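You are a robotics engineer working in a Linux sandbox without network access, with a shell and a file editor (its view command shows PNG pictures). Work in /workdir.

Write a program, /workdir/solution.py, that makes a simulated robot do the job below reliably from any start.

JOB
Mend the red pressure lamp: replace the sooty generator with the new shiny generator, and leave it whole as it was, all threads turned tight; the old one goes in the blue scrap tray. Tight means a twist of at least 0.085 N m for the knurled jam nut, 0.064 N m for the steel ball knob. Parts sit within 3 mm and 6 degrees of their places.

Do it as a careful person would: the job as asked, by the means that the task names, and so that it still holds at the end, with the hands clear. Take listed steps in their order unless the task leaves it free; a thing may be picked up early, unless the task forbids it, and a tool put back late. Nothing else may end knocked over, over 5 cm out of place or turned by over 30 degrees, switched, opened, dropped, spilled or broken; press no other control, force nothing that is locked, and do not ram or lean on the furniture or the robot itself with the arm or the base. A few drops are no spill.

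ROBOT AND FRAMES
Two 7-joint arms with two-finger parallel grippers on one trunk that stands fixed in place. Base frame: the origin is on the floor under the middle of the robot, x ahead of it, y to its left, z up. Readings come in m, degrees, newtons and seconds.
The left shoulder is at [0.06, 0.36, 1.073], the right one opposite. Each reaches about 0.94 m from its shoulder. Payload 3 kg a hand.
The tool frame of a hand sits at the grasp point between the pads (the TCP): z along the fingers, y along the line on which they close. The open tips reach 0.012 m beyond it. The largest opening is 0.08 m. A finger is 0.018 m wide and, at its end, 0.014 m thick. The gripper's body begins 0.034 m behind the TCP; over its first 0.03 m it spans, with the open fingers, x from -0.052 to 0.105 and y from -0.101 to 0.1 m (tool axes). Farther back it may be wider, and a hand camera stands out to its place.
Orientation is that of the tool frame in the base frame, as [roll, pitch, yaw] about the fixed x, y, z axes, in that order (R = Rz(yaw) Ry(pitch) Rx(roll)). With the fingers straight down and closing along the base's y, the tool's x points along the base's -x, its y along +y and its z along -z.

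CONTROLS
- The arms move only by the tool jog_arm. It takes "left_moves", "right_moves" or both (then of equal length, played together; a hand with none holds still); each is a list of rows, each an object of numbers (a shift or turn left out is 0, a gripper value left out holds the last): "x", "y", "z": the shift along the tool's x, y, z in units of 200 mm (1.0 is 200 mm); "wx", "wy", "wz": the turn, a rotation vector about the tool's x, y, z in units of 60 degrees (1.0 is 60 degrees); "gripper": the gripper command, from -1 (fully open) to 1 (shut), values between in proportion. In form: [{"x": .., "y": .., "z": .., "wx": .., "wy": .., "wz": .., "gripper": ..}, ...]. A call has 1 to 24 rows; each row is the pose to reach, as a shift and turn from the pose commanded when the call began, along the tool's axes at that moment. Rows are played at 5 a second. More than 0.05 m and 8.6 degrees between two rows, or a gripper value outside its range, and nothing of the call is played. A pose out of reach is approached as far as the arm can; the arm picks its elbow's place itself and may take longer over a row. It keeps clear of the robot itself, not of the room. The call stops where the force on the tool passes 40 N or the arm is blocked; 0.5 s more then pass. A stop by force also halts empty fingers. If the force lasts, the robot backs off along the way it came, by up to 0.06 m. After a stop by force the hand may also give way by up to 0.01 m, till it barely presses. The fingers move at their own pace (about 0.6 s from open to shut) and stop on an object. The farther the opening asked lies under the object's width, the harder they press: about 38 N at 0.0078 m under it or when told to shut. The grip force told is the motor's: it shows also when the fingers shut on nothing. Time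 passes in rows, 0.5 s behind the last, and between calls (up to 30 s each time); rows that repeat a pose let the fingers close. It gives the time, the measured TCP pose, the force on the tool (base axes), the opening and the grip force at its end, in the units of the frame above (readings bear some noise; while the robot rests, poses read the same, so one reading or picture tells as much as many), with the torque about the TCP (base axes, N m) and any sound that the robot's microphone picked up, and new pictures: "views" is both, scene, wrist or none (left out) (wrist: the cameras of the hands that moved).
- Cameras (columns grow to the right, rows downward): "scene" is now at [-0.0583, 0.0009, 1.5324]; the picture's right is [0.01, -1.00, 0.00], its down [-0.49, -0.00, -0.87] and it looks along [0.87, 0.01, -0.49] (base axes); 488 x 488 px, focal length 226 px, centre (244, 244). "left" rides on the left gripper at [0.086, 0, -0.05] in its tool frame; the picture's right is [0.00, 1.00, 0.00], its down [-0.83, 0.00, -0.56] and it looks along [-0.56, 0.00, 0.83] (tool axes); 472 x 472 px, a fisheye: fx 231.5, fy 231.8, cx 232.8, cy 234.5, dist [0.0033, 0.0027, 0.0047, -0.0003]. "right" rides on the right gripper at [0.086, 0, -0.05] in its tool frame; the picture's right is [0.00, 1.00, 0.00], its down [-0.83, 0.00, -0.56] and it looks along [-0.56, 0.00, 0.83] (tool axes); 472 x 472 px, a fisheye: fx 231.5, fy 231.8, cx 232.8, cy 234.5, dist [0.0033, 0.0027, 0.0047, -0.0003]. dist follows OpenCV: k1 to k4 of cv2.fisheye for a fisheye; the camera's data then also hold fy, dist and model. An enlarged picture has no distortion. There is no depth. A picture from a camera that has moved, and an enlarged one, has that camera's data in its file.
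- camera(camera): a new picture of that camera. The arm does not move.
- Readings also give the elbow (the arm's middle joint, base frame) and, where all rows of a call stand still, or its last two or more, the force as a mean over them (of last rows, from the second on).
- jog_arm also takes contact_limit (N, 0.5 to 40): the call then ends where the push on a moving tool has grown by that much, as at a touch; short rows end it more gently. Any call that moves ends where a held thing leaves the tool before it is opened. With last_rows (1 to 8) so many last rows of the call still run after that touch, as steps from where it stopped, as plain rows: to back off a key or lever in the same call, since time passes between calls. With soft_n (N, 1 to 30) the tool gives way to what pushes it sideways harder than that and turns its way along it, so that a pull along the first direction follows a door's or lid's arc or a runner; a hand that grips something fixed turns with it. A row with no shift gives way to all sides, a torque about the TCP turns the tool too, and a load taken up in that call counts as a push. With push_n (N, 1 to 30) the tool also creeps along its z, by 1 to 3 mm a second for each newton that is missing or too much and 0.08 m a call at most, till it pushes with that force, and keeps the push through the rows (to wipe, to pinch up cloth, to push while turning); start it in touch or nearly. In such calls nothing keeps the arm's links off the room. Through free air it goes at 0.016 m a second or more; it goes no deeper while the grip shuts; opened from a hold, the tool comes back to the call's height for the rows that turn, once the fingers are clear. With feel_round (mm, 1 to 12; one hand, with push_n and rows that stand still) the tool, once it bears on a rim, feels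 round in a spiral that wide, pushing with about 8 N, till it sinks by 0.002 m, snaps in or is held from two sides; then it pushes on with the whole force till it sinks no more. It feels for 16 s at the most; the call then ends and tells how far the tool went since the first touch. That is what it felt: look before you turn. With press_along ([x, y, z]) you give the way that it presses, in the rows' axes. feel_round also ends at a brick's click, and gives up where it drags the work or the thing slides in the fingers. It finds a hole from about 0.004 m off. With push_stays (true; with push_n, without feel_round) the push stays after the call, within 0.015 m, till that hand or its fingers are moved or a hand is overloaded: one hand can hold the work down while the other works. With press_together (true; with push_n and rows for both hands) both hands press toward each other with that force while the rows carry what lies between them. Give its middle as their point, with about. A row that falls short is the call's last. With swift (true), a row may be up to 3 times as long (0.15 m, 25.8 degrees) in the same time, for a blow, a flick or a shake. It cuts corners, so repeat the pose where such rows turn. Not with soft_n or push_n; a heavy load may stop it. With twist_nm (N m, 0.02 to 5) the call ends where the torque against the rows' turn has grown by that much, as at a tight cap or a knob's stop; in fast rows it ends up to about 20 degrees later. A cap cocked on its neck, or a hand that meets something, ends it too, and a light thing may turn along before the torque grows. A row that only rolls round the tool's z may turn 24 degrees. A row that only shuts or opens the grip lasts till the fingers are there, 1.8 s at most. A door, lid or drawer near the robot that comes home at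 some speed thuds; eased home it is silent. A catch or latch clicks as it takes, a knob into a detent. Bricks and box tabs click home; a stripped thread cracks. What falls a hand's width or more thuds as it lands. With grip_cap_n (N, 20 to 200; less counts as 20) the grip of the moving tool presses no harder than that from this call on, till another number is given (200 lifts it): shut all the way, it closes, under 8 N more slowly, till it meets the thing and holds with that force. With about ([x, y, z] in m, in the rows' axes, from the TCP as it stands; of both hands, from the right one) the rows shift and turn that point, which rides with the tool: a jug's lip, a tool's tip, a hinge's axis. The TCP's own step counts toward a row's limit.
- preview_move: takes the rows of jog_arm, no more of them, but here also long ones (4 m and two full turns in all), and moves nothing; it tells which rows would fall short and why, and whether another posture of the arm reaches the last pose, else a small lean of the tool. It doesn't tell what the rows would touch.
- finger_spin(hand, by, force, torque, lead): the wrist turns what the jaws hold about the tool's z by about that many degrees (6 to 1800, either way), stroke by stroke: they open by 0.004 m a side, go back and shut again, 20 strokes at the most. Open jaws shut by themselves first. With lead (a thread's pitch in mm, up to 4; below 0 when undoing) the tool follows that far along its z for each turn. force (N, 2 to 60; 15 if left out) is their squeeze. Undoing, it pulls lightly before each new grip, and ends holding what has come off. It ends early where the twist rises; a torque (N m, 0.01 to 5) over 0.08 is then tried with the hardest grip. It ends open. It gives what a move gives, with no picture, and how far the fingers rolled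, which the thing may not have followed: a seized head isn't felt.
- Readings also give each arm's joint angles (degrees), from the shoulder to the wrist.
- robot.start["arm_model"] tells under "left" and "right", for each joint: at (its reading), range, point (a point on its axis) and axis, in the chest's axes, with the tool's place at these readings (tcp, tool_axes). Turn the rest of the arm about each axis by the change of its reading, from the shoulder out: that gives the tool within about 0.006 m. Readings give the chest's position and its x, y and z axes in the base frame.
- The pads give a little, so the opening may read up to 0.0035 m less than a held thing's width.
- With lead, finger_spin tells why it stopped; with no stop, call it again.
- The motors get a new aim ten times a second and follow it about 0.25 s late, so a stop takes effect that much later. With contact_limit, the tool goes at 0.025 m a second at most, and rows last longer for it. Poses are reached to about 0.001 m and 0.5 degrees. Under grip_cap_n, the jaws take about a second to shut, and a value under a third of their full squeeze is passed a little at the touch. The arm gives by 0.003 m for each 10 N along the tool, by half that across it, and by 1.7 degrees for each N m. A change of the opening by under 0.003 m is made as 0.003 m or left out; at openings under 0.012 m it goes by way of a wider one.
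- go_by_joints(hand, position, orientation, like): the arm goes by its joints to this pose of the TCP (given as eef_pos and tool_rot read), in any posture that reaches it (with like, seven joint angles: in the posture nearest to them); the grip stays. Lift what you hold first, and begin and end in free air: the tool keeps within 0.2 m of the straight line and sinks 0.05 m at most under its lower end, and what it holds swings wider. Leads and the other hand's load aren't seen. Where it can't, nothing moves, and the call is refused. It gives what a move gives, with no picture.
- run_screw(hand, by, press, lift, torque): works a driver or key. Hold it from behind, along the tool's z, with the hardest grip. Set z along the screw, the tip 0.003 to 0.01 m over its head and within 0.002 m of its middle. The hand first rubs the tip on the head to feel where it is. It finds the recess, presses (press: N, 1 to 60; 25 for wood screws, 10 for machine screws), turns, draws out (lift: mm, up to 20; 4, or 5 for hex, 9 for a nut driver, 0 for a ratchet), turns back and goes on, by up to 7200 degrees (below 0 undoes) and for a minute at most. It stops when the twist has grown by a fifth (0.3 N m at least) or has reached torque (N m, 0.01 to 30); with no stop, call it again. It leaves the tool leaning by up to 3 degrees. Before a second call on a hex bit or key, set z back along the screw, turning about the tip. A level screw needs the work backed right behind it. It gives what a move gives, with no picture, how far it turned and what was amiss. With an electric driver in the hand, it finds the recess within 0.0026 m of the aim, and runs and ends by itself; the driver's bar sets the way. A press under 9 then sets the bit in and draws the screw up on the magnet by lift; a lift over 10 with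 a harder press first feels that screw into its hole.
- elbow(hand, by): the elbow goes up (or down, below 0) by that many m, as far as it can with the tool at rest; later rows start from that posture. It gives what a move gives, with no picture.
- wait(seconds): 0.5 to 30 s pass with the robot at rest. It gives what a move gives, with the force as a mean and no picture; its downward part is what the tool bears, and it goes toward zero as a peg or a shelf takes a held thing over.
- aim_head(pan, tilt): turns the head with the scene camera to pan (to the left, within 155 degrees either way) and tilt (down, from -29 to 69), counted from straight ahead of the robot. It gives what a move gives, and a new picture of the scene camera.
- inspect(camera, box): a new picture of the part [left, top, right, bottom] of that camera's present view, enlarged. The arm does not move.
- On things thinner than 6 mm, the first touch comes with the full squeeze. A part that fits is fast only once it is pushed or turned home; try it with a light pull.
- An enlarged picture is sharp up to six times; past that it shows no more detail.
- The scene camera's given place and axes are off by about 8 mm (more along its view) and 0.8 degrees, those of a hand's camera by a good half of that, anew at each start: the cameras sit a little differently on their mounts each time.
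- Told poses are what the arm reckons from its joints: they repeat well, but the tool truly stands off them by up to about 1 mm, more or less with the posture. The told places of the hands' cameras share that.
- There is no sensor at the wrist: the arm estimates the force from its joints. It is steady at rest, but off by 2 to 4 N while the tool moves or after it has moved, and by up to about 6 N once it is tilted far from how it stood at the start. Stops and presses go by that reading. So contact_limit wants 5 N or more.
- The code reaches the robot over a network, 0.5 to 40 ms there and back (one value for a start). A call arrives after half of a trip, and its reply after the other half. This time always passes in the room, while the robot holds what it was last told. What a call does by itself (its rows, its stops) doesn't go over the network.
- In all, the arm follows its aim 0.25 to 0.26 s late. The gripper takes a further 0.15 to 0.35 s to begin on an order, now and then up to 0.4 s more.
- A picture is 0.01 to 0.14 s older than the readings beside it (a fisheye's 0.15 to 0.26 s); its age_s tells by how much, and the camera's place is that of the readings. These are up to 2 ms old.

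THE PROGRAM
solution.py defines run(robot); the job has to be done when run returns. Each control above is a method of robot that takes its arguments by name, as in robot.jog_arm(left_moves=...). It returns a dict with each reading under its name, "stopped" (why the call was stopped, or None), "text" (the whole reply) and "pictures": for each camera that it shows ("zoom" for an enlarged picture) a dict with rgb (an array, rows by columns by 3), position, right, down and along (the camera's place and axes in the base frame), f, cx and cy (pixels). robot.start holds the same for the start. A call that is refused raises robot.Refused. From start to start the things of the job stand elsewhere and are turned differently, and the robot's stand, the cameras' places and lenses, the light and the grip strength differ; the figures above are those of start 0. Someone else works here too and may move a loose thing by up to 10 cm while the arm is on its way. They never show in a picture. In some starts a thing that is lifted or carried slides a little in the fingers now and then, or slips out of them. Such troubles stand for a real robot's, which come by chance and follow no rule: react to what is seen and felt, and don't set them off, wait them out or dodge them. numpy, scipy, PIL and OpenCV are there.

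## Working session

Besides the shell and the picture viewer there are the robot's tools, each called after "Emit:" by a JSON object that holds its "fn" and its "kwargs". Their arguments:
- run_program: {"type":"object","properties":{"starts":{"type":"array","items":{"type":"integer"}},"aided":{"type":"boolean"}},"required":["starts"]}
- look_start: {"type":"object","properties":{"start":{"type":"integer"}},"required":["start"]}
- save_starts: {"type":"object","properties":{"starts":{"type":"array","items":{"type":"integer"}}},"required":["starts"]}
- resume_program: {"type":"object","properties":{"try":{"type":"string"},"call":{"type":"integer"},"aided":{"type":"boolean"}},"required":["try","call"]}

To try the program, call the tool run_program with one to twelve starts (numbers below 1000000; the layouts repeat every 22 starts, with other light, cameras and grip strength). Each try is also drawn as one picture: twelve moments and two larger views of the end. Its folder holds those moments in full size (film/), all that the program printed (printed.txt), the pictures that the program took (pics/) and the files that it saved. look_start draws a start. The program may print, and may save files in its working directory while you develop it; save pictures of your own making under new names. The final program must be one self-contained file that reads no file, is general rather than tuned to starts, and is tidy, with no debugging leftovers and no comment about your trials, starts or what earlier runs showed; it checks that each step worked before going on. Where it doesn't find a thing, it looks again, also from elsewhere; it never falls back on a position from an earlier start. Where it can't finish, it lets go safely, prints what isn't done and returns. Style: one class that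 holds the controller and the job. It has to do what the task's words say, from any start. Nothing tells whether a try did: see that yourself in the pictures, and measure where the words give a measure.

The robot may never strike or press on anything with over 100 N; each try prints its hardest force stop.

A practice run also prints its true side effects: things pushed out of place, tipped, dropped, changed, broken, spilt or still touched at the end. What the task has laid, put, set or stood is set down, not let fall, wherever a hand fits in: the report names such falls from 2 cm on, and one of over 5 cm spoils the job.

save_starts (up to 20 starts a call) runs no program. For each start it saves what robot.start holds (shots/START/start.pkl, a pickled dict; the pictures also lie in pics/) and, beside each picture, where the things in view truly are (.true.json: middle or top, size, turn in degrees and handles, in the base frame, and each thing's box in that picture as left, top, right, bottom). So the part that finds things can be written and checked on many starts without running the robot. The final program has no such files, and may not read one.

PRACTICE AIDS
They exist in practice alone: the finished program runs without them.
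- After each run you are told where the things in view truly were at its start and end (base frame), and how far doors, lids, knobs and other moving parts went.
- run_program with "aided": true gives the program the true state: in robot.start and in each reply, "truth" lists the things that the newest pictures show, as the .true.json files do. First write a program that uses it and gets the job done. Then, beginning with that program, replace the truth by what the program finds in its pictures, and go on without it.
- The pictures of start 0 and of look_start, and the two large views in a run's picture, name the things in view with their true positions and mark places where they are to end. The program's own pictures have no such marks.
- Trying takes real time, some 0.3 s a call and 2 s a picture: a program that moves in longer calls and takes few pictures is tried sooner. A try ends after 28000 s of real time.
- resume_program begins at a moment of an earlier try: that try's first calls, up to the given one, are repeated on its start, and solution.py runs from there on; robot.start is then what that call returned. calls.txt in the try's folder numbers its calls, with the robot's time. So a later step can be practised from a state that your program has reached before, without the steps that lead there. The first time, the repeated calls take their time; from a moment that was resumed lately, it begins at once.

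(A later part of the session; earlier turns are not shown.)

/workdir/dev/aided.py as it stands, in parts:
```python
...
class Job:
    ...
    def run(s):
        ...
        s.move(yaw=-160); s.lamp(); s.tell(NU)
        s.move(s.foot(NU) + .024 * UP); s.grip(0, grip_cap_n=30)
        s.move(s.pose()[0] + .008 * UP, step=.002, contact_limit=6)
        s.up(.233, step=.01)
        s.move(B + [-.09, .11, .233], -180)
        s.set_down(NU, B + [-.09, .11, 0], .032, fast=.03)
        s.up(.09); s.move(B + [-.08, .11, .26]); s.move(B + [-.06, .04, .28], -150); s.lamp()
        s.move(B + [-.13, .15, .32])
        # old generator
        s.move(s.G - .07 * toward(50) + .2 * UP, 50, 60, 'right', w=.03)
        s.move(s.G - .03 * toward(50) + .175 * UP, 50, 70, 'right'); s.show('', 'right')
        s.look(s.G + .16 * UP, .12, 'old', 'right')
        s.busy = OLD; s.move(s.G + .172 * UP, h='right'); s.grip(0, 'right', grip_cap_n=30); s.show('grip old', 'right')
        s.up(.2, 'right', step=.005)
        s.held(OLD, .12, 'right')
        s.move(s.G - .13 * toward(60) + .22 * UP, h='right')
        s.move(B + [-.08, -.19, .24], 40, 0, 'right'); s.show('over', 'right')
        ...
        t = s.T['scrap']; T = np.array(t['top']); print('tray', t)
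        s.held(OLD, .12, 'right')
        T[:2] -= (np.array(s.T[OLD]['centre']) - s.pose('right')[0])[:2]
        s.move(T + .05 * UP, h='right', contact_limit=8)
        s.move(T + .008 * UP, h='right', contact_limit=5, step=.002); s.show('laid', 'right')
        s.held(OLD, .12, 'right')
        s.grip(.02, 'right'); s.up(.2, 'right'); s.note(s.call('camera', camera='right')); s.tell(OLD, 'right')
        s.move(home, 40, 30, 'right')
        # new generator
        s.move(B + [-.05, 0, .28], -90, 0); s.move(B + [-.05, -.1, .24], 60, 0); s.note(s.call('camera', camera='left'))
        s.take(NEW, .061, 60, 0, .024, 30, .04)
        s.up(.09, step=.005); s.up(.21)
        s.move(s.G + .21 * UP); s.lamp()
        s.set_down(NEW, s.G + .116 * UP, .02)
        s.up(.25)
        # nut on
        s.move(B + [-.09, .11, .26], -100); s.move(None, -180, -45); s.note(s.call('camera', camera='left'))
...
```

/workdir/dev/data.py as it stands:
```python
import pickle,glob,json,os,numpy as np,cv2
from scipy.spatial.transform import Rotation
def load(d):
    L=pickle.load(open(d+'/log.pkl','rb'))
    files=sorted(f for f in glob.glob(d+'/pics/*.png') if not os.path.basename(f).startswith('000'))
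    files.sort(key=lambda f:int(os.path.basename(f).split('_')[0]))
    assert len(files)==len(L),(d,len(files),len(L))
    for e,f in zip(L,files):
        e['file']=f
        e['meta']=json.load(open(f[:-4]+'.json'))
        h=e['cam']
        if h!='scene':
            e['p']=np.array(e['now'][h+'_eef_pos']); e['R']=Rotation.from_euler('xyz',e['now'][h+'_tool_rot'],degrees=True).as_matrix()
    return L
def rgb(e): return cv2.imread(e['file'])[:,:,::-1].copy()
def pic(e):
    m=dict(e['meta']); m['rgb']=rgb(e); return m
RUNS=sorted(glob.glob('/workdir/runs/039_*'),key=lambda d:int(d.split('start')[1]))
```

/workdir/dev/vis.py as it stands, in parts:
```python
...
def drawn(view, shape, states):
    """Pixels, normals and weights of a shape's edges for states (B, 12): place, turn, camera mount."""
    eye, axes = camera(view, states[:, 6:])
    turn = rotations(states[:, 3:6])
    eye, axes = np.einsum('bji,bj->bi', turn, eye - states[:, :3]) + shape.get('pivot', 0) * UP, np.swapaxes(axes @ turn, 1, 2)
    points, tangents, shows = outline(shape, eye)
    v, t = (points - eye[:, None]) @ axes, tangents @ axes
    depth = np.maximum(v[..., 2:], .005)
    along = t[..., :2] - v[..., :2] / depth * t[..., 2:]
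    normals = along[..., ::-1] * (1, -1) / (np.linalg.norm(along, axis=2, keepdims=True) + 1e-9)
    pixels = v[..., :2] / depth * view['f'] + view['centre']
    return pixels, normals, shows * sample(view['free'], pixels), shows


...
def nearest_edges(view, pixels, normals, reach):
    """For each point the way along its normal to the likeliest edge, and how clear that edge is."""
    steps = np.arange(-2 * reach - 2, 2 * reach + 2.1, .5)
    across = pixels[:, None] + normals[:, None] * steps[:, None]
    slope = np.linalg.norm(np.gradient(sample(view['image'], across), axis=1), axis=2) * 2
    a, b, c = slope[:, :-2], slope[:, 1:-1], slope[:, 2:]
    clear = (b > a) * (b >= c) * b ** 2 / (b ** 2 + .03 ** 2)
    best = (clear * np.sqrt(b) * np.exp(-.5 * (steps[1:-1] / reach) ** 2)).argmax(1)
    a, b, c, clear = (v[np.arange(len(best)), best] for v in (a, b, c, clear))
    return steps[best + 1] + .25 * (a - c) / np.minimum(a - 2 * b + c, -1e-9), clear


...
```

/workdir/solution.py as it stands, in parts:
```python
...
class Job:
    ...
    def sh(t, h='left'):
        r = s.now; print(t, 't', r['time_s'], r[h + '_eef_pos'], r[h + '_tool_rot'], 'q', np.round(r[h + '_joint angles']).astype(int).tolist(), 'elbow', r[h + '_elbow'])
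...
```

```bash
mkdir -p /workdir/dev && cat > /workdir/dev/final.py <<'EOF'
"""Mends the red pressure lamp: takes it apart, swaps the generator and puts it together again.

The left hand handles the parts and finds them by fitting wire models to its camera's pictures.
The right hand holds the lamp down and scraps the sooty generator.
Lengths are in metres and angles in degrees, unless a comment says otherwise.
"""
from types import SimpleNamespace

import cv2
import numpy as np
from scipy.spatial.transform import Rotation

UP = np.array([0., 0., 1.])

# ---------------------------------------------------------------- the robot

SHOULDERS = {'left': np.array([.06, .36, 1.073]), 'right': np.array([.06, -.36, 1.073])}
WRIST_BACK, WRIST_ASIDE, ARM_LENGTH = .207, .088, .7135
CAMERA_PLACE = np.array([.086, 0, -.05])
CAMERA_AXES = np.array([[0, 1, 0], [-.82687, 0, -.5624], [-.5624, 0, .82687]])
# Convex pieces of a finger, by their end faces in mm: half width, inner and outer side, place along the tool.
FINGER = [[(9, 0, 14, 11), (9, 0, 15, -9)], [(10, 8, 16, -9), (11, 16, 28, -25), (11, 10, 28, -36)]]
# Boxes in mm (x, y and z range in the tool frame): palm, camera, cable box and wrist.
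HAND = [(-22, 22, -102, 102, -50, -34), (-32, 32, -102, 102, -104, -50), (65, 115, -25, 25, -105, -45),
        (-56, -30, -30, 30, -90, -50), (-48, 48, -48, 48, -260, -104)]
# The forearm's end in mm (toward the elbow, sideways, along the tool), from the wrist.
FOREARM = (33, 160, -60, 130, -55, 55)

# ---------------------------------------------------------------- the lamp and its repair board


def wall(radius, low, high):
    return radius, 0, 0, low, 0, 0, high


def model(least, size, middle, rings=(), rods=(), solids=(), pivot=0):
    """A wire model in mm: rings (radius, z), rods (radius, two ends), upright cylinders that hide what is behind.

    least is the support at which it counts as seen; size and middle frame its picture; it tips about pivot.
    """
    return dict(least=least, size=size / 1000, middle=middle / 1000, pivot=pivot / 1000, turn=np.eye(3),
                rings=np.reshape(rings, (-1, 2)) / 1000, rods=np.reshape(rods, (-1, 7)) / 1000,
                solids=np.reshape(solids, (-1, 5)) / 1000)


MODELS = {
    'board': model(.3, 600, 0, rods=[(0, x, y, 0, x, y + 140, 0) for x in (-110, 110) for y in (-280, -140, 0, 140)]
                   + [(0, -110, y, 0, 110, y, 0) for y in (-280, 280)], solids=[(0, 0, 70, 0, 260)]),
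    'block': model(.6, 70, 14, rings=[(6.3, 14)]),
    'gallery': model(.4, 160, 120, rings=[(51.5, 120.9), (49.7, 114.5), (59.7, 113.8), (36.7, 115.7)]),
    'stub': model(.45, 70, 126, rings=[(6.1, 125.6), (3.2, 126.7)]),
    'stud': model(.4, 70, 265, rings=[(2, 271)], rods=[wall(3, 260, 269)]),
    'knob': model(.35, 80, 12, rings=[(8.8, 21.9), (12.1, 6), (8.4, .5)], rods=[wall(12.25, 6, 18)],
                  solids=[(0, 0, 12.1, 6, 19), (0, 0, 8.4, 0, 21.9)]),
    'hood': model(.5, 170, 25, rings=[(65.45, 8.9), (29, 48.4)], solids=[(0, 0, 29, 46, 48.4)]),
    'globe': model(.5, 150, 75, rings=[(46.5, 99), (48.75, 99.6), (46.6, 1.5), (48.85, 1.8)]),
    'burner': model(.35, 140, 85, pivot=131, rings=[(2, 158), (5.55, .6), (7.7, 10.3)],
                    rods=[wall(3, 104, 156), (0, 8, -5, 99, 8, 5, 99), (0, -35, -5, 88, -35, 5, 88)]
                    + [(0, -32, y, 97, -6, y, 97) for y in (-7.8, 7.8)]
                    + [(3.9, 0, 9 * side, 94.5, 0, 20 * side, 94.5) for side in (-1, 1)],
                    solids=[(0, 0, 5.55, 0, 86), (0, 0, 7.7, 10.3, 12), (-27, 0, 8, 75, 86), (-14, 0, 7, 80, 97)]),
    'cup': model(.4, 80, 8, rings=[(12.7, 12.7), (11.9, 13.1), (3.65, 12.2), (5.05, 12.2), (12.8, 1.3)],
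                 rods=[wall(12.85, 2, 12)], solids=[(0, 0, 12.7, 0, 12.2)]),
    'nut': model(.45, 80, 20, rings=[(9.4, 29.8), (3.65, 29.8), (10.4, 1.5)], rods=[wall(10.3, 2, 28)],
                 solids=[(0, 0, 9.4, 0, 29.8), (0, 0, 10.3, 1, 28.5)]),
    'new generator': model(.3, 100, 45, pivot=61, rings=[(5, 12), (2.7, 0), (1.45, 82)], rods=[wall(3, 14, 74)],
                           solids=[(0, 0, 2.7, 0, 76), (0, 0, 5, 10, 12)]),
}


def part(seat, grip, width, opening, force, hover, columns, beside=0.):
    """seat: height of its foot over the board when fitted; grip, beside: where it is gripped, from its foot;
    hover: how far above that the hand stops to look; columns: (radius, height) that contain it."""
    return SimpleNamespace(seat=seat, grip=grip, width=width, opening=opening, force=force, hover=hover,
                           columns=columns, beside=beside)


PARTS = {
    'knob': part(.260, .015, .0243, .040, 25, .035, [(.013, .023)]),
    'hood': part(.206, .044, .0574, .080, 25, .045, [(.066, .020), (.048, .034), (.030, .053)]),
    'globe': part(.113, .098, .0040, .012, 30, .060, [(.049, .100)], beside=.0475),
    'burner': part(.113, .131, .0055, .020, 200, .045, [(.040, .100), (.004, .158)]),
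    'cup': part(.146, .020, .0255, .037, 20, .055, [(.013, .013)]),
    'nut': part(.116, .024, .0203, .031, 30, .070, [(.011, .030)]),
    'old generator': part(.116, .056, .0050, .030, 30, .000, [(.006, .012), (.003, .082)]),
    'new generator': part(.116, .061, .0053, .022, 30, .040, [(.006, .012), (.003, .082)]),
}
ON_STUB = ('cup', 'nut', 'old generator', 'new generator')
STUB_RADIUS, DECK, KNOB_START, NUT_START = .027, .115, .266, .1215
# Places in the board's frame, and the columns (x, y, radius, height) of the lamp's body in its own frame.
BLOCK, HOLDER, PEG = (.055, .16, 0), (-.06, -.135, .004), (-.06, .135, 0)
LAMP_BODY = [(0, 0, .072, .066), (0, 0, .061, .122), (-.07, 0, .018, .1)]

# ---------------------------------------------------------------- geometry


def rotations(vectors):
    return Rotation.from_rotvec(vectors, degrees=True).as_matrix()


def rotation_vector(matrix):
    return Rotation.from_matrix(matrix).as_rotvec(degrees=True)


def toward(angle):
    return rotations(angle * UP)[:, 0]


def bearing(vector):
    return np.degrees(np.arctan2(vector[1], vector[0]))


def wrap(angle):
    return (angle + 180) % 360 - 180


def level(point, z):
    return np.array([point[0], point[1], z])


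def apart(a, b):
    return np.hypot(a[0] - b[0], a[1] - b[1])


def attitude(yaw, tilt):
    """The tool's axes: fingers down and swung by tilt toward yaw, with the camera on the other side."""
    return rotations(yaw * UP) @ rotations([0, -tilt, 0]) @ np.diag([-1., 1, -1])


def leaned(hand, tcp, tool):
    """The tool's axes, leaned outward no more than the arm needs to reach tcp."""
    axis = np.cross(tcp - SHOULDERS[hand], UP)
    for lean in np.arange(0, 50, .25):
        axes = rotations(lean * axis / np.linalg.norm(axis)) @ tool
        wrist = axes.T @ (tcp - SHOULDERS[hand]) - WRIST_BACK * UP
        if np.hypot(np.hypot(wrist[0], wrist[1]) - WRIST_ASIDE, wrist[2]) <= ARM_LENGTH:
            break
    return axes


def jog_row(shift, turn):
    return dict(zip(('x', 'y', 'z', 'wx', 'wy', 'wz'), map(float, [*shift / .2, *turn / 60])))


def box_points(box):
    lines = [np.linspace(low, high, int(abs(high - low) / 8) + 2) for low, high in np.reshape(box, (3, 2))]
    return np.stack(np.meshgrid(*lines), -1).reshape(-1, 3) / 1000


def arm_points(tcp, tool, opening):
    """Points that fill the left hand and the end of its forearm."""
    fingers = [(-10, 10, side * opening * 500, side * (opening * 500 + thick), *span)
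               for side in (-1, 1) for thick, span in ((15, (-9, 12)), (28, (-34, -14)))]
    wrist = tcp - WRIST_BACK * tool[:, 2]
    elbow = SHOULDERS['left'] + .2 * toward(bearing(tcp - SHOULDERS['left'])) + .26 * UP
    aside = np.cross(elbow - wrist, tool[:, 2])
    aside /= np.linalg.norm(aside)
    return np.vstack([tcp + box_points(box) @ tool.T for box in HAND + fingers]
                     + [wrist + box_points(FOREARM) @ np.array([np.cross(tool[:, 2], aside), aside, tool[:, 2]])])


# ---------------------------------------------------------------- vision
# A mount is the camera's shift and turn from its told place on the hand.
# A state is a model's place and turn, followed by a mount: twelve numbers.


def sample(image, pixels):
    return cv2.remap(image, pixels.astype(np.float32), None, cv2.INTER_LINEAR)


def camera(view, mount):
    eye = view['tcp'] + (CAMERA_PLACE + mount[..., :3]) @ view['tool'].T
    return eye, CAMERA_AXES @ np.swapaxes(view['tool'] @ rotations(mount[..., 3:]), -1, -2)


def rays(view, mount, pixels):
    """The camera's place and the directions, one unit deep, in which it sees the pixels."""
    eye, axes = camera(view, mount)
    return eye, np.insert((pixels - view['centre']) / view['f'], 2, 1, axis=-1) @ axes


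def make_view(picture, tcp, opening, mount):
    """An enlarged picture with its edge directions and a mask that leaves out the hand."""
    told = np.array([picture[axis] for axis in ('right', 'down', 'along')])
    image = cv2.GaussianBlur(np.log(picture['rgb'].astype(np.float32) + 25), (0, 0), 1.)
    dx, dy = (cv2.Sobel(image, cv2.CV_32F, *order, scale=.125) for order in ((1, 0), (0, 1)))
    xx, xy, yy = (dx * dx).sum(2), (dx * dy).sum(2), (dy * dy).sum(2)
    view = dict(tcp=tcp, tool=Rotation.from_matrix(told.T @ CAMERA_AXES).as_matrix(), image=image,
                rgb=picture['rgb'], edges=np.dstack([xx - yy, 2 * xy]) / (xx + yy + .03 ** 2)[..., None],
                f=picture['f'], centre=np.array([picture['cx'], picture['cy']]))
    pieces = [[(sx * x, sy * (opening * 500 + y), z) for x, *ys, z in piece for y in ys for sx in (-1, 1)]
              for piece in FINGER for sy in (-1, 1)]
    pieces.append([(x, y, z) for x, z in ((22, -33), (32, -70)) for y in (-60, 60)])
    eye, axes = camera(view, mount)
    free = np.ones(image.shape[:2], np.float32)
    for piece in pieces:
        seen = (np.array(piece) / 1000 @ view['tool'].T + tcp - eye) @ axes.T
        corners = seen[:, :2] / seen[:, 2:] * view['f'] + view['centre']
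        cv2.fillConvexPoly(free, cv2.convexHull(np.clip(corners, -9e3, 9e3).astype(np.int32)), 0)
    return dict(view, free=cv2.erode(free, np.ones((5, 5))))


def outline(shape, eyes):
    """Points on a model's edges, their directions and whether they show, for each eye in the model's frame."""
    points, tangents = [], []
    for radius, z in shape['rings']:
        count = int(np.clip(radius * 2000, 14, 56))
        angles = np.arctan2(eyes[:, 1:2], eyes[:, :1]) + (np.arange(count) + .5) * 2 * np.pi / count
        points.append(np.dstack([radius * np.cos(angles), radius * np.sin(angles), np.full_like(angles, z)]))
        tangents.append(np.dstack([-np.sin(angles), np.cos(angles), np.zeros_like(angles)]))
    for rod in shape['rods']:
        radius, first, last = rod[0], rod[1:4], rod[4:]
        length = np.linalg.norm(last - first)
        line, axis = np.linspace(first, last, int(np.clip(length * 400, 4, 14))), (last - first) / length
        beside = np.cross(axis, eyes - first)
        distance = np.linalg.norm(beside, axis=1, keepdims=True) + 1e-9
        near = np.minimum(radius / distance, 1)
        for side in (-1, 1) if radius else (1,):
            rim = near * np.cross(beside, axis) + side * np.sqrt(1 - near ** 2) * beside
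            points.append(line + (radius / distance * rim)[:, None])
            tangents.append(np.broadcast_to(axis, points[-1].shape))
    points, tangents = np.concatenate(points, 1), np.concatenate(tangents, 1)
    shows, sight = np.ones(points.shape[:2], bool), eyes[:, None] - points
    for x, y, radius, low, high in shape['solids']:
        start, way = points[..., :2] - (x, y), sight[..., :2]
        first, last = (np.clip((z - points[..., 2]) / (sight[..., 2] + 1e-9), 0, 1) for z in (low, high - .0003))
        nearest = np.clip(-(start * way).sum(2) / ((way ** 2).sum(2) + 1e-12), first, last)
        shows &= (last <= first) | (np.linalg.norm(start + nearest[..., None] * way, axis=2) > radius - .0003)
    return points, tangents, shows


def drawn(view, shape, states):
    """For each state the pixels of a model's edges, their normals, their weights and whether they face the camera."""
    eyes, axes = camera(view, states[:, 6:])
    turn = rotations(states[:, 3:6]) @ shape['turn']
    eyes = np.einsum('bji,bj->bi', turn, eyes - states[:, :3]) + shape['pivot'] * UP
    axes = np.swapaxes(axes @ turn, 1, 2)
    points, tangents, shows = outline(shape, eyes)
    points, tangents = (points - eyes[:, None]) @ axes, tangents @ axes
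    flat = points[..., :2] / np.maximum(points[..., 2:], .005)
    along = tangents[..., :2] - flat * tangents[..., 2:]
    normals = along[..., ::-1] * (1, -1) / (np.linalg.norm(along, axis=2, keepdims=True) + 1e-9)
    pixels = flat * view['f'] + view['centre']
    return pixels, normals, shows * sample(view['free'], pixels), shows


def support(view, shape, states, blur=0.):
    """How well the picture's edges follow the model in each state: about 0 by chance, 1 at the very best."""
    edges = cv2.GaussianBlur(view['edges'], (0, 0), blur) if blur else view['edges']
    scores = []
    for some in np.array_split(states, len(states) // 2000 + 1):
        pixels, normals, weights, shows = drawn(view, shape, some)
        seen, x, y = sample(edges, pixels), normals[..., 0], normals[..., 1]
        match = seen[..., 0] * (x * x - y * y) + seen[..., 1] * 2 * x * y
        scores.append((match * weights).sum(1) / np.maximum(weights.sum(1), .4 * shows.sum(1) + 1))
    return np.concatenate(scores)


def nearest_edges(view, pixels, normals, reach):
    """For each point the way along its normal to the likeliest edge, and how clear that edge is."""
    steps = np.arange(-2 * reach - 2, 2 * reach + 2.1, .5)
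    across = pixels[:, None] + normals[:, None] * steps[:, None]
    slope = np.linalg.norm(np.gradient(sample(view['image'], across), axis=1), axis=2) * 2
    before, peak, after = slope[:, :-2], slope[:, 1:-1], slope[:, 2:]
    clear = (peak > before) * (peak >= after) * peak ** 2 / (peak ** 2 + .03 ** 2)
    best = (clear * np.sqrt(peak) * np.exp(-.5 * (steps[1:-1] / reach) ** 2)).argmax(1)
    before, peak, after, clear = (values[np.arange(len(best)), best] for values in (before, peak, after, clear))
    return steps[best + 1] + .25 * (before - after) / np.minimum(before - 2 * peak + after, -1e-9), clear


def refine(views, shape, state, guess, spread, reaches):
    """Robust least squares that draws the model's edges onto those of the pictures."""
    free = np.flatnonzero(spread)
    units = np.eye(12)[free] * spread
    for reach in reaches:
        slopes, gaps, weights = [], [], []
        for view in views:
            pixels, normals, weight, _ = drawn(view, shape, np.vstack([state, state + units * 1e-3]))
            gap, clear = nearest_edges(view, pixels[0], normals[0], reach)
            slopes.append(((pixels[1:] - pixels[0]) * normals[0]).sum(2).T * 1e3)
            gaps.append(gap)
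            weights.append(weight[0] * clear)
        slopes, gaps, weights = np.vstack(slopes), np.concatenate(gaps), np.concatenate(weights)
        step, to_guess = np.zeros(len(free)), (guess - state)[free] / spread[free]
        for scale in (reach, reach / 2, reach / 2):
            weighted = slopes.T * .3 * weights / (1 + ((gaps - slopes @ step) / scale) ** 2) ** 2
            step = np.linalg.solve(weighted @ slopes + 4 * np.eye(len(free)), weighted @ gaps + 4 * to_guess)
        state = state + step @ units
    return state


def locate(view, shape, foot, spread, mount, budget=12000):
    """The likeliest fits of a model near foot, best first. spread bounds its place and then its turn."""
    guess = np.r_[foot + shape['pivot'] * shape['turn'][:, 2], 0, 0, 0, mount]
    spread = np.pad(np.array(spread, float), (0, 12 - len(spread)))
    units = np.eye(12)[np.flatnonzero(spread)] * spread
    pixels, normals, _, shows = drawn(view, shape, np.vstack([guess, guess + units * 1e-3]))
    travel = np.sqrt(((((pixels[1:] - pixels[0]) * normals[0]).sum(2) * 1e3)[:, shows[0]] ** 2).mean(1))
    pitch = 2.
    while np.prod(2 * np.round(travel / pitch) + 1) > budget:
        pitch *= 1.05
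    counts = np.round(travel / pitch).astype(int)
    cells = np.indices(2 * counts + 1).reshape(len(units), -1).T - counts
    states = guess + cells / np.maximum(counts, 1) @ units
    scores, fits = support(view, shape, states, pitch / 2), []
    while len(fits) < 8 and scores.max() > -1:
        best = scores.argmax()
        scores[np.abs(cells - cells[best]).max(1) <= 2] = -1
        state = refine([view], shape, states[best], guess, spread, (pitch + 1, 2.5, 2, 1.5, 1.5))
        turn = rotations(state[3:6]) @ shape['turn']
        fits.append(SimpleNamespace(foot=state[:3] - shape['pivot'] * turn[:, 2], turn=turn,
                                    support=support(view, shape, state[None])[0]))
    return sorted(fits, key=lambda fit: -fit.support)


def colour_mask(view, channel, ratio):
    """Where one colour channel outweighs both others by that ratio."""
    rgb = cv2.GaussianBlur(view['rgb'].astype(np.float32), (0, 0), 1.) + 8
    return ((rgb[..., channel] > ratio * np.delete(rgb, channel, 2).max(2)) * view['free'] > 0).astype(np.uint8)


def find_hood(view, mount):
    """The foot of the red hood, tried at each of the largest red patches, or None."""
    red = cv2.morphologyEx(colour_mask(view, 0, 1.7), cv2.MORPH_CLOSE, np.ones((5, 5)))
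    cv2.drawContours(red, cv2.findContours(red, cv2.RETR_EXTERNAL, cv2.CHAIN_APPROX_SIMPLE)[0], -1, 1, cv2.FILLED)
    room, shape, fits = cv2.distanceTransform(red, cv2.DIST_L2, 5), MODELS['hood'], []
    for _ in range(3):
        _, radius, _, middle = cv2.minMaxLoc(room)
        if radius < 12:
            break
        cv2.circle(room, middle, int(radius * 1.2), 0, cv2.FILLED)
        eye, ray = rays(view, mount, np.array(middle))
        depth = shape['rings'][0, 0] * view['f'] / radius
        for share in (.6, .7, .8, .9, 1.):
            fits += locate(view, shape, eye + ray * depth * share - .015 * UP, [.025] * 3, mount, 5000)
    best = max(fits, key=lambda fit: fit.support, default=None)
    return best.foot if best and best.support > shape['least'] else None


def find_tray(view, mount, z):
    """The middle and the direction of the blue tray whose rim is at height z, or None."""
    blue = cv2.morphologyEx(colour_mask(view, 2, 1.25), cv2.MORPH_CLOSE, np.ones((25, 25)))
    trays = []
    for contour in cv2.findContours(blue, cv2.RETR_EXTERNAL, cv2.CHAIN_APPROX_SIMPLE)[0]:
        eye, ways = rays(view, mount, contour[:, 0])
        if ways[:, 2].max() < -.2:
            corners = eye + ways * (z - eye[2]) / ways[:, 2:]
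            middle, sides, angle = cv2.minAreaRect(corners[:, :2].astype(np.float32))
            misfit = np.abs(np.sort(sides) - (.09, .125)).max()
            trays.append((misfit, level(middle, z), angle + 90 * (sides[1] > sides[0])))
    best = min(trays, key=lambda tray: tray[0], default=None)
    return best[1:] if best and best[0] < .03 else None
EOF
cd /workdir/dev && cat > ev2.py <<'EOF'
import data,numpy as np,cv2,pickle,time,final as F
np.set_printoptions(precision=2,suppress=True,linewidth=200)
M={d:x[:6] for d,x in pickle.load(open('/workdir/dev/ba1.pkl','rb')).items()}
LOG={d:data.load(d) for d in data.RUNS}
def pin(e,box=(86,86,386,386)):
    """fisheye -> pinhole crop like inspect"""
    p=data.pic(e); K=np.array([[p['f'],0,p['cx']],[0,p['fy'],p['cy']],[0,0,1]]); D=np.array(p['dist'],float)
    l,t,r,b=box; m=np.array([[[l,(t+b)/2]],[[r,(t+b)/2]],[[(l+r)/2,t]],[[(l+r)/2,b]]],float)
    u=cv2.fisheye.undistortPoints(m,K,D)[:,0]; w=max(u[1,0]-u[0,0],u[3,1]-u[2,1]); c=np.array([u[:2,0].mean(),u[2:,1].mean()])
    f=472/w; P=np.array([[f,0,236-f*c[0]],[0,f,236-f*c[1]],[0,0,1]])
    mx,my=cv2.fisheye.initUndistortRectifyMap(K,D,np.eye(3),P,(472,472),cv2.CV_32FC1)
    return dict(p,rgb=cv2.remap(p['rgb'],mx,my,cv2.INTER_CUBIC),f=f,cx=P[0,2],cy=P[1,2])
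def V(e,m,box=None):
    p=data.pic(e) if e['kind']=='inspect' else pin(e,box or (86,86,386,386))
    return F.make_view(p,e['p'],e['now'][e['cam']+'_opening'],m)
def foot(e,name):
    t=[t for t in e['truth'] if t['name']==name]; t=t[0] if t else e['T'][name]
    p=np.array([*t['centre'][:2],t['foot_top_z'][0]]); yaw=t['yaw']+90
    if 'burner' in name: p+=.0127*np.array([np.cos(np.radians(yaw)),np.sin(np.radians(yaw)),0])
    if 'fount' in name: p[2]=.832
    return p,(yaw+180)%360-180
def sheet(ims,cols=4,out='/workdir/pics/m1.png'):
    ims=list(ims)
    while len(ims)%cols: ims.append(ims[0]*0)
    cv2.imwrite(out,np.vstack([np.hstack(ims[i:i+cols]) for i in range(0,len(ims),cols)]))
EOF
cat > t1.py <<'EOF'
from ev2 import *
for d in data.RUNS:
    L=LOG[d]; e=L[0]; z=np.zeros(6); v=V(e,z); t=time.time()
    h=F.find_hood(v,z); true=np.array([*L[1]['T']['steel ball knob']['centre'][:2],1.038])
    s='%s hood %s %.1fs'%(d[-7:],None if h is None else (h-true)*1000,time.time()-t)
    views=[V(e,z) for e in L if e['tag']=='calib']; feet=[];sup=[]; g=h
    for w in views:
        f=F.locate(w,F.MODELS['hood'],g,[.02]*3,z)[0]; feet.append(f.foot); sup.append(f.support); g=np.mean(feet,0)
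    A=np.vstack([np.hstack([np.eye(3),-w['tool']]) for w in views]); x=np.linalg.lstsq(A,np.concatenate(feet),rcond=None)[0]
    st=np.r_[x[:3],0,0,0,x[3:],0,0,0]
    st=F.refine(views,F.MODELS['hood'],st,st,np.array([.01]*3+[0]*3+[.01]*3+[1]*3),(6,4,3,2,1.5,1.5))
    m=st[6:]; sup2=[F.support(w,F.MODELS['hood'],st[None])[0] for w in views]
    s+=' sup %.2f %.2f err %s dm %s'%(min(sup),min(sup2),(st[:3]-true)*1000,(m-M[d])*[1000,1000,1000,1,1,1])
    b=st[:3]-.206*F.UP; f=F.locate(v,dict(F.MODELS['board'],turn=F.rotations(11*F.UP)),b,[.01,.01,0,0,0,30],m)[0]
    s+=' board %s %.1f %.2f'%((f.foot-b)[:2]*1000,F.bearing(f.turn[:,0]),f.support)
    tr=F.find_tray(v,m,b[2]+.018); T=L[1]['T']['scrap']
    s+=' tray %s'%(None if tr is None else np.r_[(tr[0]-T['top'])[:2]*1000,(tr[1]-T['yaw']+90)%180-90])
    print(s)
EOF
python t1.py
```

```text
_start0 hood [1.68 0.48 1.66] 0.6s sup 0.70 0.70 err [-0.08 -0.04 -0.31] dm [ 0.69 -0.12 -0.11 -0.04 -0.09  0.02] board [-1.89 -1.25] 0.4 0.89 tray [-1.77 -2.59 -0.3 ]
_start1 hood [ 4.2  -5.79 -9.64] 0.6s sup 0.71 0.70 err [ 0.12 -0.11 -0.12] dm [ 0.24  0.41  0.14  0.09 -0.05  0.04] board [-1.72 -0.22] -0.0 0.92 tray [-3.38 -0.34  0.22]
_start3 hood [-3.39 -2.39  3.72] 0.9s sup 0.71 0.71 err [ 0.14 -0.07 -0.12] dm [-0.04 -0.02 -0.09  0.    0.02 -0.03] board [-0.82 -0.76] -0.0 0.93 tray [-1.48 -5.1  -0.67]
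_start4 hood [-6.79 -4.24  2.31] 0.9s sup 0.69 0.71 err [-0.05 -0.11 -0.17] dm [ 0.21 -0.04 -0.08 -0.01 -0.01 -0.01] board [ 0.99 -0.09] 0.6 0.89 tray [-0.27 -1.38 -0.11]
_start5 hood [ 1.6  -3.48  0.83] 0.5s sup 0.73 0.73 err [ 0.1  -0.06 -0.05] dm [ 0.12 -0.06  0.14 -0.01 -0.04  0.  ] board [-0.92 -1.2 ] -0.1 0.88 tray [-2.11 -0.77 -0.13]
_start6 hood [ 7.22 -5.03  0.68] 1.0s sup 0.67 0.70 err [ 0.05 -0.09 -0.13] dm [ 0.7  -0.43  0.35 -0.09 -0.19 -0.06] board [-0.78 -1.74] 0.2 0.93 tray [ 2.19 29.59 85.04]
_start8 hood [-10.03  -6.13  -0.73] 1.1s sup 0.71 0.72 err [-0.68 -1.37 -0.19] dm [0.   0.65 0.04 0.14 0.01 0.1 ] board [-1.52 -0.63] 0.0 0.75 tray None
_start9 hood [ 4.74 -2.73 -7.8 ] 0.5s sup 0.70 0.69 err [0.1  0.2  0.19] dm [ 0.44 -0.21 -0.06 -0.05 -0.07 -0.03] board [-2.    0.06] -0.2 0.86 tray [-1.77 -1.19 -0.26]
start10 hood [-7.65 -5.96  4.75] 0.7s sup 0.66 0.68 err [-0.38 -1.25  0.97] dm [-0.18  0.11  0.11  0.03  0.    0.02] board [-1.33 -0.7 ] 0.0 0.90 tray [-1.39 -2.51 -0.61]
start11 hood [-4.61 -6.88  3.2 ] 0.6s sup 0.70 0.69 err [ 0.15  0.11 -0.25] dm [-0.19  0.29 -0.13  0.07  0.06  0.03] board [-1.93 -0.92] -0.5 0.91 tray [-3.79  0.65 -0.18]
start12 hood [-1.96 -0.28 -3.66] 0.6s sup 0.75 0.75 err [-0.44 -0.94  0.47] dm [ 0.19 -0.01  0.07  0.   -0.05 -0.01] board [-1.66 -1.06] 0.0 0.84 tray [-4.36 -1.2  -0.7 ]
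start14 hood [ 2.36  1.96 -6.43] 0.8s sup 0.73 0.73 err [0.13 0.19 0.85] dm [ 0.23  0.25  0.11  0.06 -0.06  0.03] board [-0.44 -1.  ] 0.1 0.92 tray [-0.15 -0.92  0.12]
```

```bash
cd /workdir/dev && cat > t2.py <<'EOF'
from ev2 import *
z=np.zeros(6)
for d in data.RUNS:
    L=LOG[d]; s=d[-7:]
    for i in (45,46):
        e=L[i]; v=V(e,z,(66,40,406,380)); tr=F.find_tray(v,z,.85); T=[t for t in e['truth'] if t['name']=='scrap'][0]
        s+=' %s'%(None if tr is None else np.r_[(tr[0]-T['top'])[:2]*1000,(tr[1]-T['yaw']+90)%180-90])
    print(s)
NAMES={'knob':'steel ball knob','hood':'red enamel hood','globe':'dusty glass globe','burner':'tarnished burner','cup':'preheater cup','nut':'knurled jam nut','new generator':'shiny generator'}
for key,idx in (('knob',(18,19,84,85)),('hood',(21,22,79,80)),('globe',(25,26,74,75)),('burner',(30,31,32,68,69)),('cup',(35,63,64)),('nut',(40,41,58,59)),('new generator',(53,54))):
    for i in idx:
        E=[];S=[];t=time.time()
        for d in data.RUNS:
            L=LOG[d]
            if i>=len(L) or L[i]['tag']!='held '+NAMES[key] or (d.endswith('start1') and key=='nut' and i>50): continue
            e=L[i]; v=V(e,M[d]); c,yaw=foot(e,NAMES[key]); g=c.copy(); g[2]=e['p'][2]-F.PARTS[key].grip-.007; g[:2]+=np.random.randn(2)*.0007
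            sp=[.003,.003,.011]+([3,3,5*(key=='burner')] if F.MODELS[key]['pivot'] else [])
            f=F.locate(v,dict(F.MODELS[key],turn=F.rotations(yaw*F.UP)),g,sp,M[d])[0]
            E.append(np.r_[(f.foot-c)*1000,F.bearing(f.turn[:,0])-yaw]); S.append(f.support)
        E=np.array(E); E[:,3]=F.wrap(E[:,3]); print(key,i,'mean',E.mean(0),'sd',E.std(0),'max',np.abs(E).max(0),'sup %.2f %.2f'%(np.mean(S),min(S)),'%.2fs'%((time.time()-t)/len(S)))
EOF
python t2.py
```

```text
_start0 [-6.13 -2.64 -0.75] [ 0.97 -0.11  0.13]
_start1 [-6.83 -2.74 -0.12] [1.42 3.32 0.32]
_start3 [-2.61 -6.68 -0.69] [ 3.67 -3.84 -0.06]
_start4 [-4.34 -2.3   0.15] [ 3.96 -2.36  0.2 ]
_start5 [ 2.05 -5.34  1.02] [-7.47 -3.18  0.14]
_start6 [-7.99 -0.8  -0.17] [-2.62 -3.27  0.38]
_start8 [ 1.42 -3.05 -0.74] [ 0.14 -2.22 -0.24]
_start9 [ 6.26 -3.16 -0.22] [ 5.67  2.58 -0.43]
start10 [-3.47 -3.61 -0.75] [-2.06 -3.33 -0.45]
start11 [ 0.    3.34 -0.41] [ 2.56 -0.51 -0.69]
start12 [-6.17 -3.04 -0.65] [-1.24 -1.04  0.65]
start14 [ 2.81 -4.12 -0.57] [9.51 0.98 0.09]
knob 18 mean [-0.65 -0.38 -0.46  0.  ] sd [0.48 0.39 2.18 0.  ] max [1.56 0.83 7.45 0.  ] sup 0.55 0.42 0.08s
knob 19 mean [-0.29 -0.22  0.21  0.  ] sd [0.34 0.39 0.59 0.  ] max [0.9  0.9  1.66 0.  ] sup 0.54 0.44 0.08s
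knob 84 mean [-0.28 -0.13  0.25  0.  ] sd [0.44 0.51 0.38 0.  ] max [1.   1.06 0.85 0.  ] sup 0.53 0.44 0.08s
knob 85 mean [ 0.05 -0.47 -0.07  0.  ] sd [0.35 0.38 0.36 0.  ] max [0.69 1.18 0.54 0.  ] sup 0.51 0.44 0.08s
hood 21 mean [-0.04 -0.23 -1.06  0.  ] sd [0.31 0.52 1.19 0.  ] max [0.58 1.02 2.52 0.  ] sup 0.81 0.77 0.04s
hood 22 mean [-0.46 -0.45  0.67  0.  ] sd [0.4  0.56 0.53 0.  ] max [1.11 1.68 1.9  0.  ] sup 0.82 0.78 0.04s
hood 79 mean [-0.23 -0.3   0.65  0.  ] sd [0.37 0.52 0.73 0.  ] max [0.73 1.13 1.87 0.  ] sup 0.79 0.72 0.04s
hood 80 mean [-0.17 -0.53  0.08  0.  ] sd [0.3  0.56 1.34 0.  ] max [0.59 1.47 2.43 0.  ] sup 0.80 0.76 0.03s
globe 25 mean [-0.16  0.15  1.09  0.  ] sd [0.47 0.75 0.91 0.  ] max [1.27 1.5  3.27 0.  ] sup 0.84 0.78 0.04s
globe 26 mean [ 0.04 -0.15  1.11  0.  ] sd [0.53 0.77 1.27 0.  ] max [1.07 1.31 3.07 0.  ] sup 0.81 0.77 0.04s
globe 74 mean [-0.2   0.13  0.35  0.  ] sd [0.34 0.43 0.5  0.  ] max [0.95 0.89 1.69 0.  ] sup 0.83 0.81 0.04s
globe 75 mean [-0.18  0.08  0.28  0.  ] sd [0.44 0.62 0.72 0.  ] max [0.83 1.29 1.82 0.  ] sup 0.79 0.76 0.04s
burner 30 mean [ 3.25 -0.68 -0.5  -0.36] sd [2.89 0.87 1.52 0.33] max [8.23 2.48 3.38 0.9 ] sup 0.64 0.58 0.67s
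burner 31 mean [ 1.07 -0.02 -0.44  0.09] sd [0.36 0.58 0.62 0.3 ] max [1.77 1.06 1.47 0.58] sup 0.77 0.73 0.65s
burner 32 mean [ 1.07 -0.33 -0.06 -0.19] sd [0.74 0.99 0.52 0.33] max [2.28 2.85 1.34 0.57] sup 0.77 0.74 0.66s
burner 68 mean [ 5.08 -0.37 -1.16 -0.2 ] sd [2.35 1.18 0.98 0.44] max [8.26 2.09 2.7  0.91] sup 0.64 0.57 0.66s
burner 69 mean [ 3.7  -0.84 -1.03 -0.27] sd [2.55 1.61 1.52 0.49] max [6.88 3.7  3.2  1.08] sup 0.61 0.55 0.65s
cup 35 mean [ 0.77 -0.19 -0.37  0.  ] sd [0.59 0.82 0.49 0.  ] max [1.84 1.86 1.19 0.  ] sup 0.92 0.91 0.09s
cup 63 mean [ 0.57 -0.2  -0.29  0.  ] sd [0.49 0.71 0.52 0.  ] max [1.64 1.51 1.07 0.  ] sup 0.92 0.90 0.09s
cup 64 mean [ 0.33 -0.39 -0.19  0.  ] sd [0.4  0.58 0.42 0.  ] max [0.87 1.6  1.09 0.  ] sup 0.87 0.84 0.09s
nut 40 mean [-0.31 -0.02 -0.22  0.  ] sd [0.32 0.41 0.67 0.  ] max [0.86 0.73 1.25 0.  ] sup 0.84 0.80 0.06s
nut 41 mean [-0.29 -0.01 -0.06  0.  ] sd [0.34 0.54 0.75 0.  ] max [0.87 0.99 1.57 0.  ] sup 0.76 0.71 0.07s
nut 58 mean [-0.37 -0.36 -0.59  0.  ] sd [0.43 0.59 0.79 0.  ] max [1.46 1.84 1.67 0.  ] sup 0.77 0.71 0.07s
nut 59 mean [-0.43 -0.58 -0.8   0.  ] sd [0.45 0.58 0.83 0.  ] max [1.3  1.29 2.09 0.  ] sup 0.71 0.62 0.07s
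new generator 53 mean [ 0.71  1.14 -1.5  -0.01] sd [1.3  2.09 2.83 0.02] max [2.96 4.72 6.92 0.04] sup 0.62 0.54 0.28s
new generator 54 mean [ 0.63  1.13 -1.64 -0.01] sd [1.43 2.54 3.   0.02] max [3.29 5.49 6.53 0.06] sup 0.61 0.49 0.27s
```

```bash
cd /workdir/dev && python - <<'EOF'
s=open('final.py').read()
s=s.replace("def model(least, size, middle, rings=(), rods=(), solids=(), pivot=0):","def model(least, size, middle, rings=(), rods=(), solids=()):")
s=s.replace("size and middle frame its picture; it tips about pivot.","size and middle (a height) frame its picture.")
s=s.replace("pivot=pivot / 1000, ","").replace("pivot=131, ","").replace("pivot=61, ","")
s=s.replace(" + shape['pivot'] * UP","").replace("foot + shape['pivot'] * shape['turn'][:, 2]","foot").replace("state[:3] - shape['pivot'] * turn[:, 2]","state[:3]")
open('final.py','w').write(s)
s=open('t2.py').read()
s=s[:s.index('for d in data.RUNS')]+s[s.index('NAMES='):]
s=s.replace("sp=[.003,.003,.011]+([3,3,5*(key=='burner')] if F.MODELS[key]['pivot'] else [])","sp=[.003,.003,.011,0,0,5*(key=='burner')]")
s=s.replace("            E.append(","""            f2=F.locate(v,dict(F.MODELS[key],turn=F.rotations(yaw*F.UP)),g+.007*F.UP,[.002,.002,.002]+sp[3:],M[d])[0]
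            if abs(f.foot[2]-f2.foot[2])>.003: print('    ',d[-7:],i,'near',(f2.foot-c)*1000,'%.2f'%f2.support,'wide',(f.foot-c)*1000,'%.2f'%f.support)
            if f2.support+.05>f.support: f=f2
            E.append(""")
open('t2.py','w').write(s)
EOF
python t2.py
```

```text
knob 18 mean [-0.52 -0.14  0.34  0.  ] sd [0.47 0.57 0.61 0.  ] max [1.24 1.1  1.16 0.  ] sup 0.56 0.47 0.11s
knob 19 mean [-0.29 -0.17  0.24  0.  ] sd [0.41 0.52 0.61 0.  ] max [1.15 1.   1.33 0.  ] sup 0.55 0.45 0.10s
knob 84 mean [ 0.1  -0.15  0.03  0.  ] sd [0.59 0.46 0.35 0.  ] max [1.35 0.95 0.72 0.  ] sup 0.50 0.38 0.09s
knob 85 mean [ 0.07 -0.17 -0.04  0.  ] sd [0.54 0.47 0.28 0.  ] max [1.32 1.25 0.49 0.  ] sup 0.48 0.36 0.09s
     start12 21 near [-0.28 -0.65  2.09] 0.72 wide [ 0.04 -1.03 -1.  ] 0.81
hood 21 mean [-0.16 -0.33 -1.13  0.  ] sd [0.37 0.62 1.21 0.  ] max [0.76 1.2  2.32 0.  ] sup 0.80 0.70 0.03s
     _start8 22 near [-0.06 -0.84  1.97] 0.76 wide [ 0.13 -1.45 -1.16] 0.80
hood 22 mean [-0.4  -0.26  0.85  0.  ] sd [0.4  0.32 0.69 0.  ] max [0.97 0.84 1.99 0.  ] sup 0.82 0.76 0.04s
hood 79 mean [-0.14 -0.27  0.63  0.  ] sd [0.48 0.42 0.61 0.  ] max [0.81 1.11 1.88 0.  ] sup 0.79 0.73 0.04s
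hood 80 mean [-0.14 -0.36  0.61  0.  ] sd [0.33 0.63 0.63 0.  ] max [0.79 1.48 2.   0.  ] sup 0.79 0.73 0.04s
globe 25 mean [-0.04  0.19  1.1   0.  ] sd [0.36 0.45 0.88 0.  ] max [0.69 1.05 3.3  0.  ] sup 0.84 0.78 0.04s
     _start5 26 near [-0.15  0.46  4.61] 0.73 wide [0.43 0.11 0.18] 0.85
globe 26 mean [0.04 0.13 1.28 0.  ] sd [0.25 0.55 1.   0.  ] max [0.45 0.87 2.95 0.  ] sup 0.81 0.75 0.04s
globe 74 mean [-0.12  0.1   0.32  0.  ] sd [0.3  0.42 0.49 0.  ] max [0.6  0.77 1.46 0.  ] sup 0.83 0.81 0.04s
globe 75 mean [-0.17  0.09  0.33  0.  ] sd [0.48 0.58 0.61 0.  ] max [0.78 1.34 1.46 0.  ] sup 0.78 0.75 0.04s
burner 30 mean [ 0.47 -0.27  0.26 -0.27] sd [0.56 0.64 0.57 0.37] max [1.52 1.56 1.34 0.76] sup 0.61 0.56 0.87s
burner 31 mean [ 0.51 -0.09 -0.08  0.03] sd [0.49 0.61 0.4  0.34] max [1.16 1.25 0.8  0.6 ] sup 0.76 0.71 0.87s
burner 32 mean [ 0.27 -0.2   0.29 -0.09] sd [0.33 0.69 0.57 0.31] max [0.82 1.4  1.28 0.53] sup 0.74 0.65 0.92s
burner 68 mean [ 0.21 -0.27  0.61 -0.28] sd [0.57 0.71 0.66 0.2 ] max [1.19 1.49 1.74 0.56] sup 0.56 0.48 0.92s
burner 69 mean [ 0.37 -0.42  0.26 -0.02] sd [0.52 0.61 0.58 0.66] max [1.32 1.87 1.3  1.69] sup 0.56 0.51 0.88s
cup 35 mean [ 0.67 -0.18 -0.31  0.  ] sd [0.26 0.8  0.57 0.  ] max [1.12 1.85 1.12 0.  ] sup 0.92 0.89 0.12s
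cup 63 mean [ 0.36 -0.17 -0.16  0.  ] sd [0.53 0.68 0.44 0.  ] max [1.56 1.43 0.93 0.  ] sup 0.92 0.88 0.12s
cup 64 mean [ 0.19 -0.39 -0.1   0.  ] sd [0.53 0.56 0.6  0.  ] max [0.97 1.53 1.49 0.  ] sup 0.86 0.82 0.12s
nut 40 mean [-0.13 -0.02  0.35  0.  ] sd [0.35 0.37 0.5  0.  ] max [0.83 0.64 1.18 0.  ] sup 0.84 0.80 0.09s
nut 41 mean [-0.2  -0.02  0.3   0.  ] sd [0.38 0.52 0.59 0.  ] max [0.77 0.93 1.13 0.  ] sup 0.76 0.70 0.09s
     _start4 58 near [-0.2   0.01 -0.36] 0.73 wide [-0.02 -0.96 -3.95] 0.70
nut 58 mean [-0.36 -0.25 -0.24  0.  ] sd [0.4 0.6 0.9 0. ] max [1.37 1.67 2.22 0.  ] sup 0.76 0.70 0.09s
nut 59 mean [-0.33 -0.35 -0.21  0.  ] sd [0.45 0.58 0.46 0.  ] max [1.26 1.21 0.83 0.  ] sup 0.70 0.59 0.09s
     _start5 53 near [ 0.23 -0.31 12.55] 0.44 wide [-0.99 -2.4   2.8 ] 0.61
     start12 53 near [-0.19 -0.56 -0.07] 0.49 wide [-0.94 -2.04  3.99] 0.48
new generator 53 mean [0.07 0.15 0.14 0.  ] sd [0.8  1.   1.44 0.  ] max [1.64 2.4  3.   0.  ] sup 0.62 0.49 0.15s
     _start5 54 near [-0.2  -0.59 14.01] 0.44 wide [-1.55 -2.57  4.36] 0.55
new generator 54 mean [-0.08 -0.12  0.27  0.  ] sd [0.53 0.81 1.59 0.  ] max [1.55 2.57 4.36 0.  ] sup 0.58 0.45 0.15s
```

```bash
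cd /workdir/dev && cat >> ev2.py <<'EOF'
def overlay(v,shape,state,txt='',size=472,crop=False):
    im=v['rgb'][:,:,::-1].copy(); px,n,w,sh=F.drawn(v,shape,state[None]); q=px[0]
    if crop and (w[0]>.5).any():
        s=q[w[0]>.5]; c=(s.max(0)+s.min(0))/2; h=max((s.max(0)-s.min(0)).max()/2*1.3,25)
    else: c=np.array([236,236]); h=236
    k=size/2/h; A=np.array([[k,0,size/2-k*c[0]],[0,k,size/2-k*c[1]]],float); im=cv2.warpAffine(im,A,(size,size),flags=cv2.INTER_CUBIC)
    for p,a,b in zip(q*k+A[:,2],w[0],sh[0]):
        if b: cv2.circle(im,tuple(np.round(np.clip(p,-999,999)*8).astype(int).tolist()),9,(0,255,0) if a>.5 else (255,0,255),-1,cv2.LINE_AA,3)
    cv2.putText(im,txt,(4,14),0,.45,(255,255,0),1,cv2.LINE_AA)
    return im
EOF
cat > t3.py <<'EOF'
from ev2 import *
ims=[]; key='new generator'
for d in (data.RUNS[4],data.RUNS[10]):
    e=LOG[d][53]; v=V(e,M[d]); c,yaw=foot(e,'shiny generator'); g=c.copy(); g[2]=e['p'][2]-.068
    print((c-e['p'])*1000)
    for sp in (.003,.0015):
        fs=F.locate(v,F.MODELS[key],g,[sp,sp,.011],M[d])
        for f in fs[:4]: print(sp,(f.foot-c)*1000,'%.2f'%f.support)
    ims+=[overlay(v,F.MODELS[key],np.r_[p,0,0,0,M[d]],size=780,crop=True) for p in (fs[0].foot,)]
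sheet(ims,2)
EOF
python t3.py
```

```text
[ -0.3   0.2 -73.3]
0.003 [ 0.06 -0.7   1.5 ] 0.60
0.003 [ 0.42 -0.06 -1.02] 0.59
0.003 [ 0.43 -0.04 -1.05] 0.59
0.003 [-0.67 -1.95  2.04] 0.58
0.0015 [ 0.16 -0.48  1.39] 0.60
0.0015 [ 0.39 -0.1  -0.98] 0.59
0.0015 [ 0.39 -0.08 -1.  ] 0.59
0.0015 [ 0.19 -0.21 12.53] 0.43
[  0.2   0.3 -61.3]
0.003 [-0.18 -0.61  1.48] 0.51
0.003 [ 0.15 -0.01  0.41] 0.44
0.003 [ 0.45  0.5  -1.72] 0.40
0.003 [ 0.83  1.21 -3.01] 0.39
0.0015 [ 0.05 -0.17  1.28] 0.54
0.0015 [ 0.06 -0.13 -0.28] 0.50
0.0015 [0.19 0.08 2.77] 0.36
0.0015 [ 0.24  0.17 -2.05] 0.30
```

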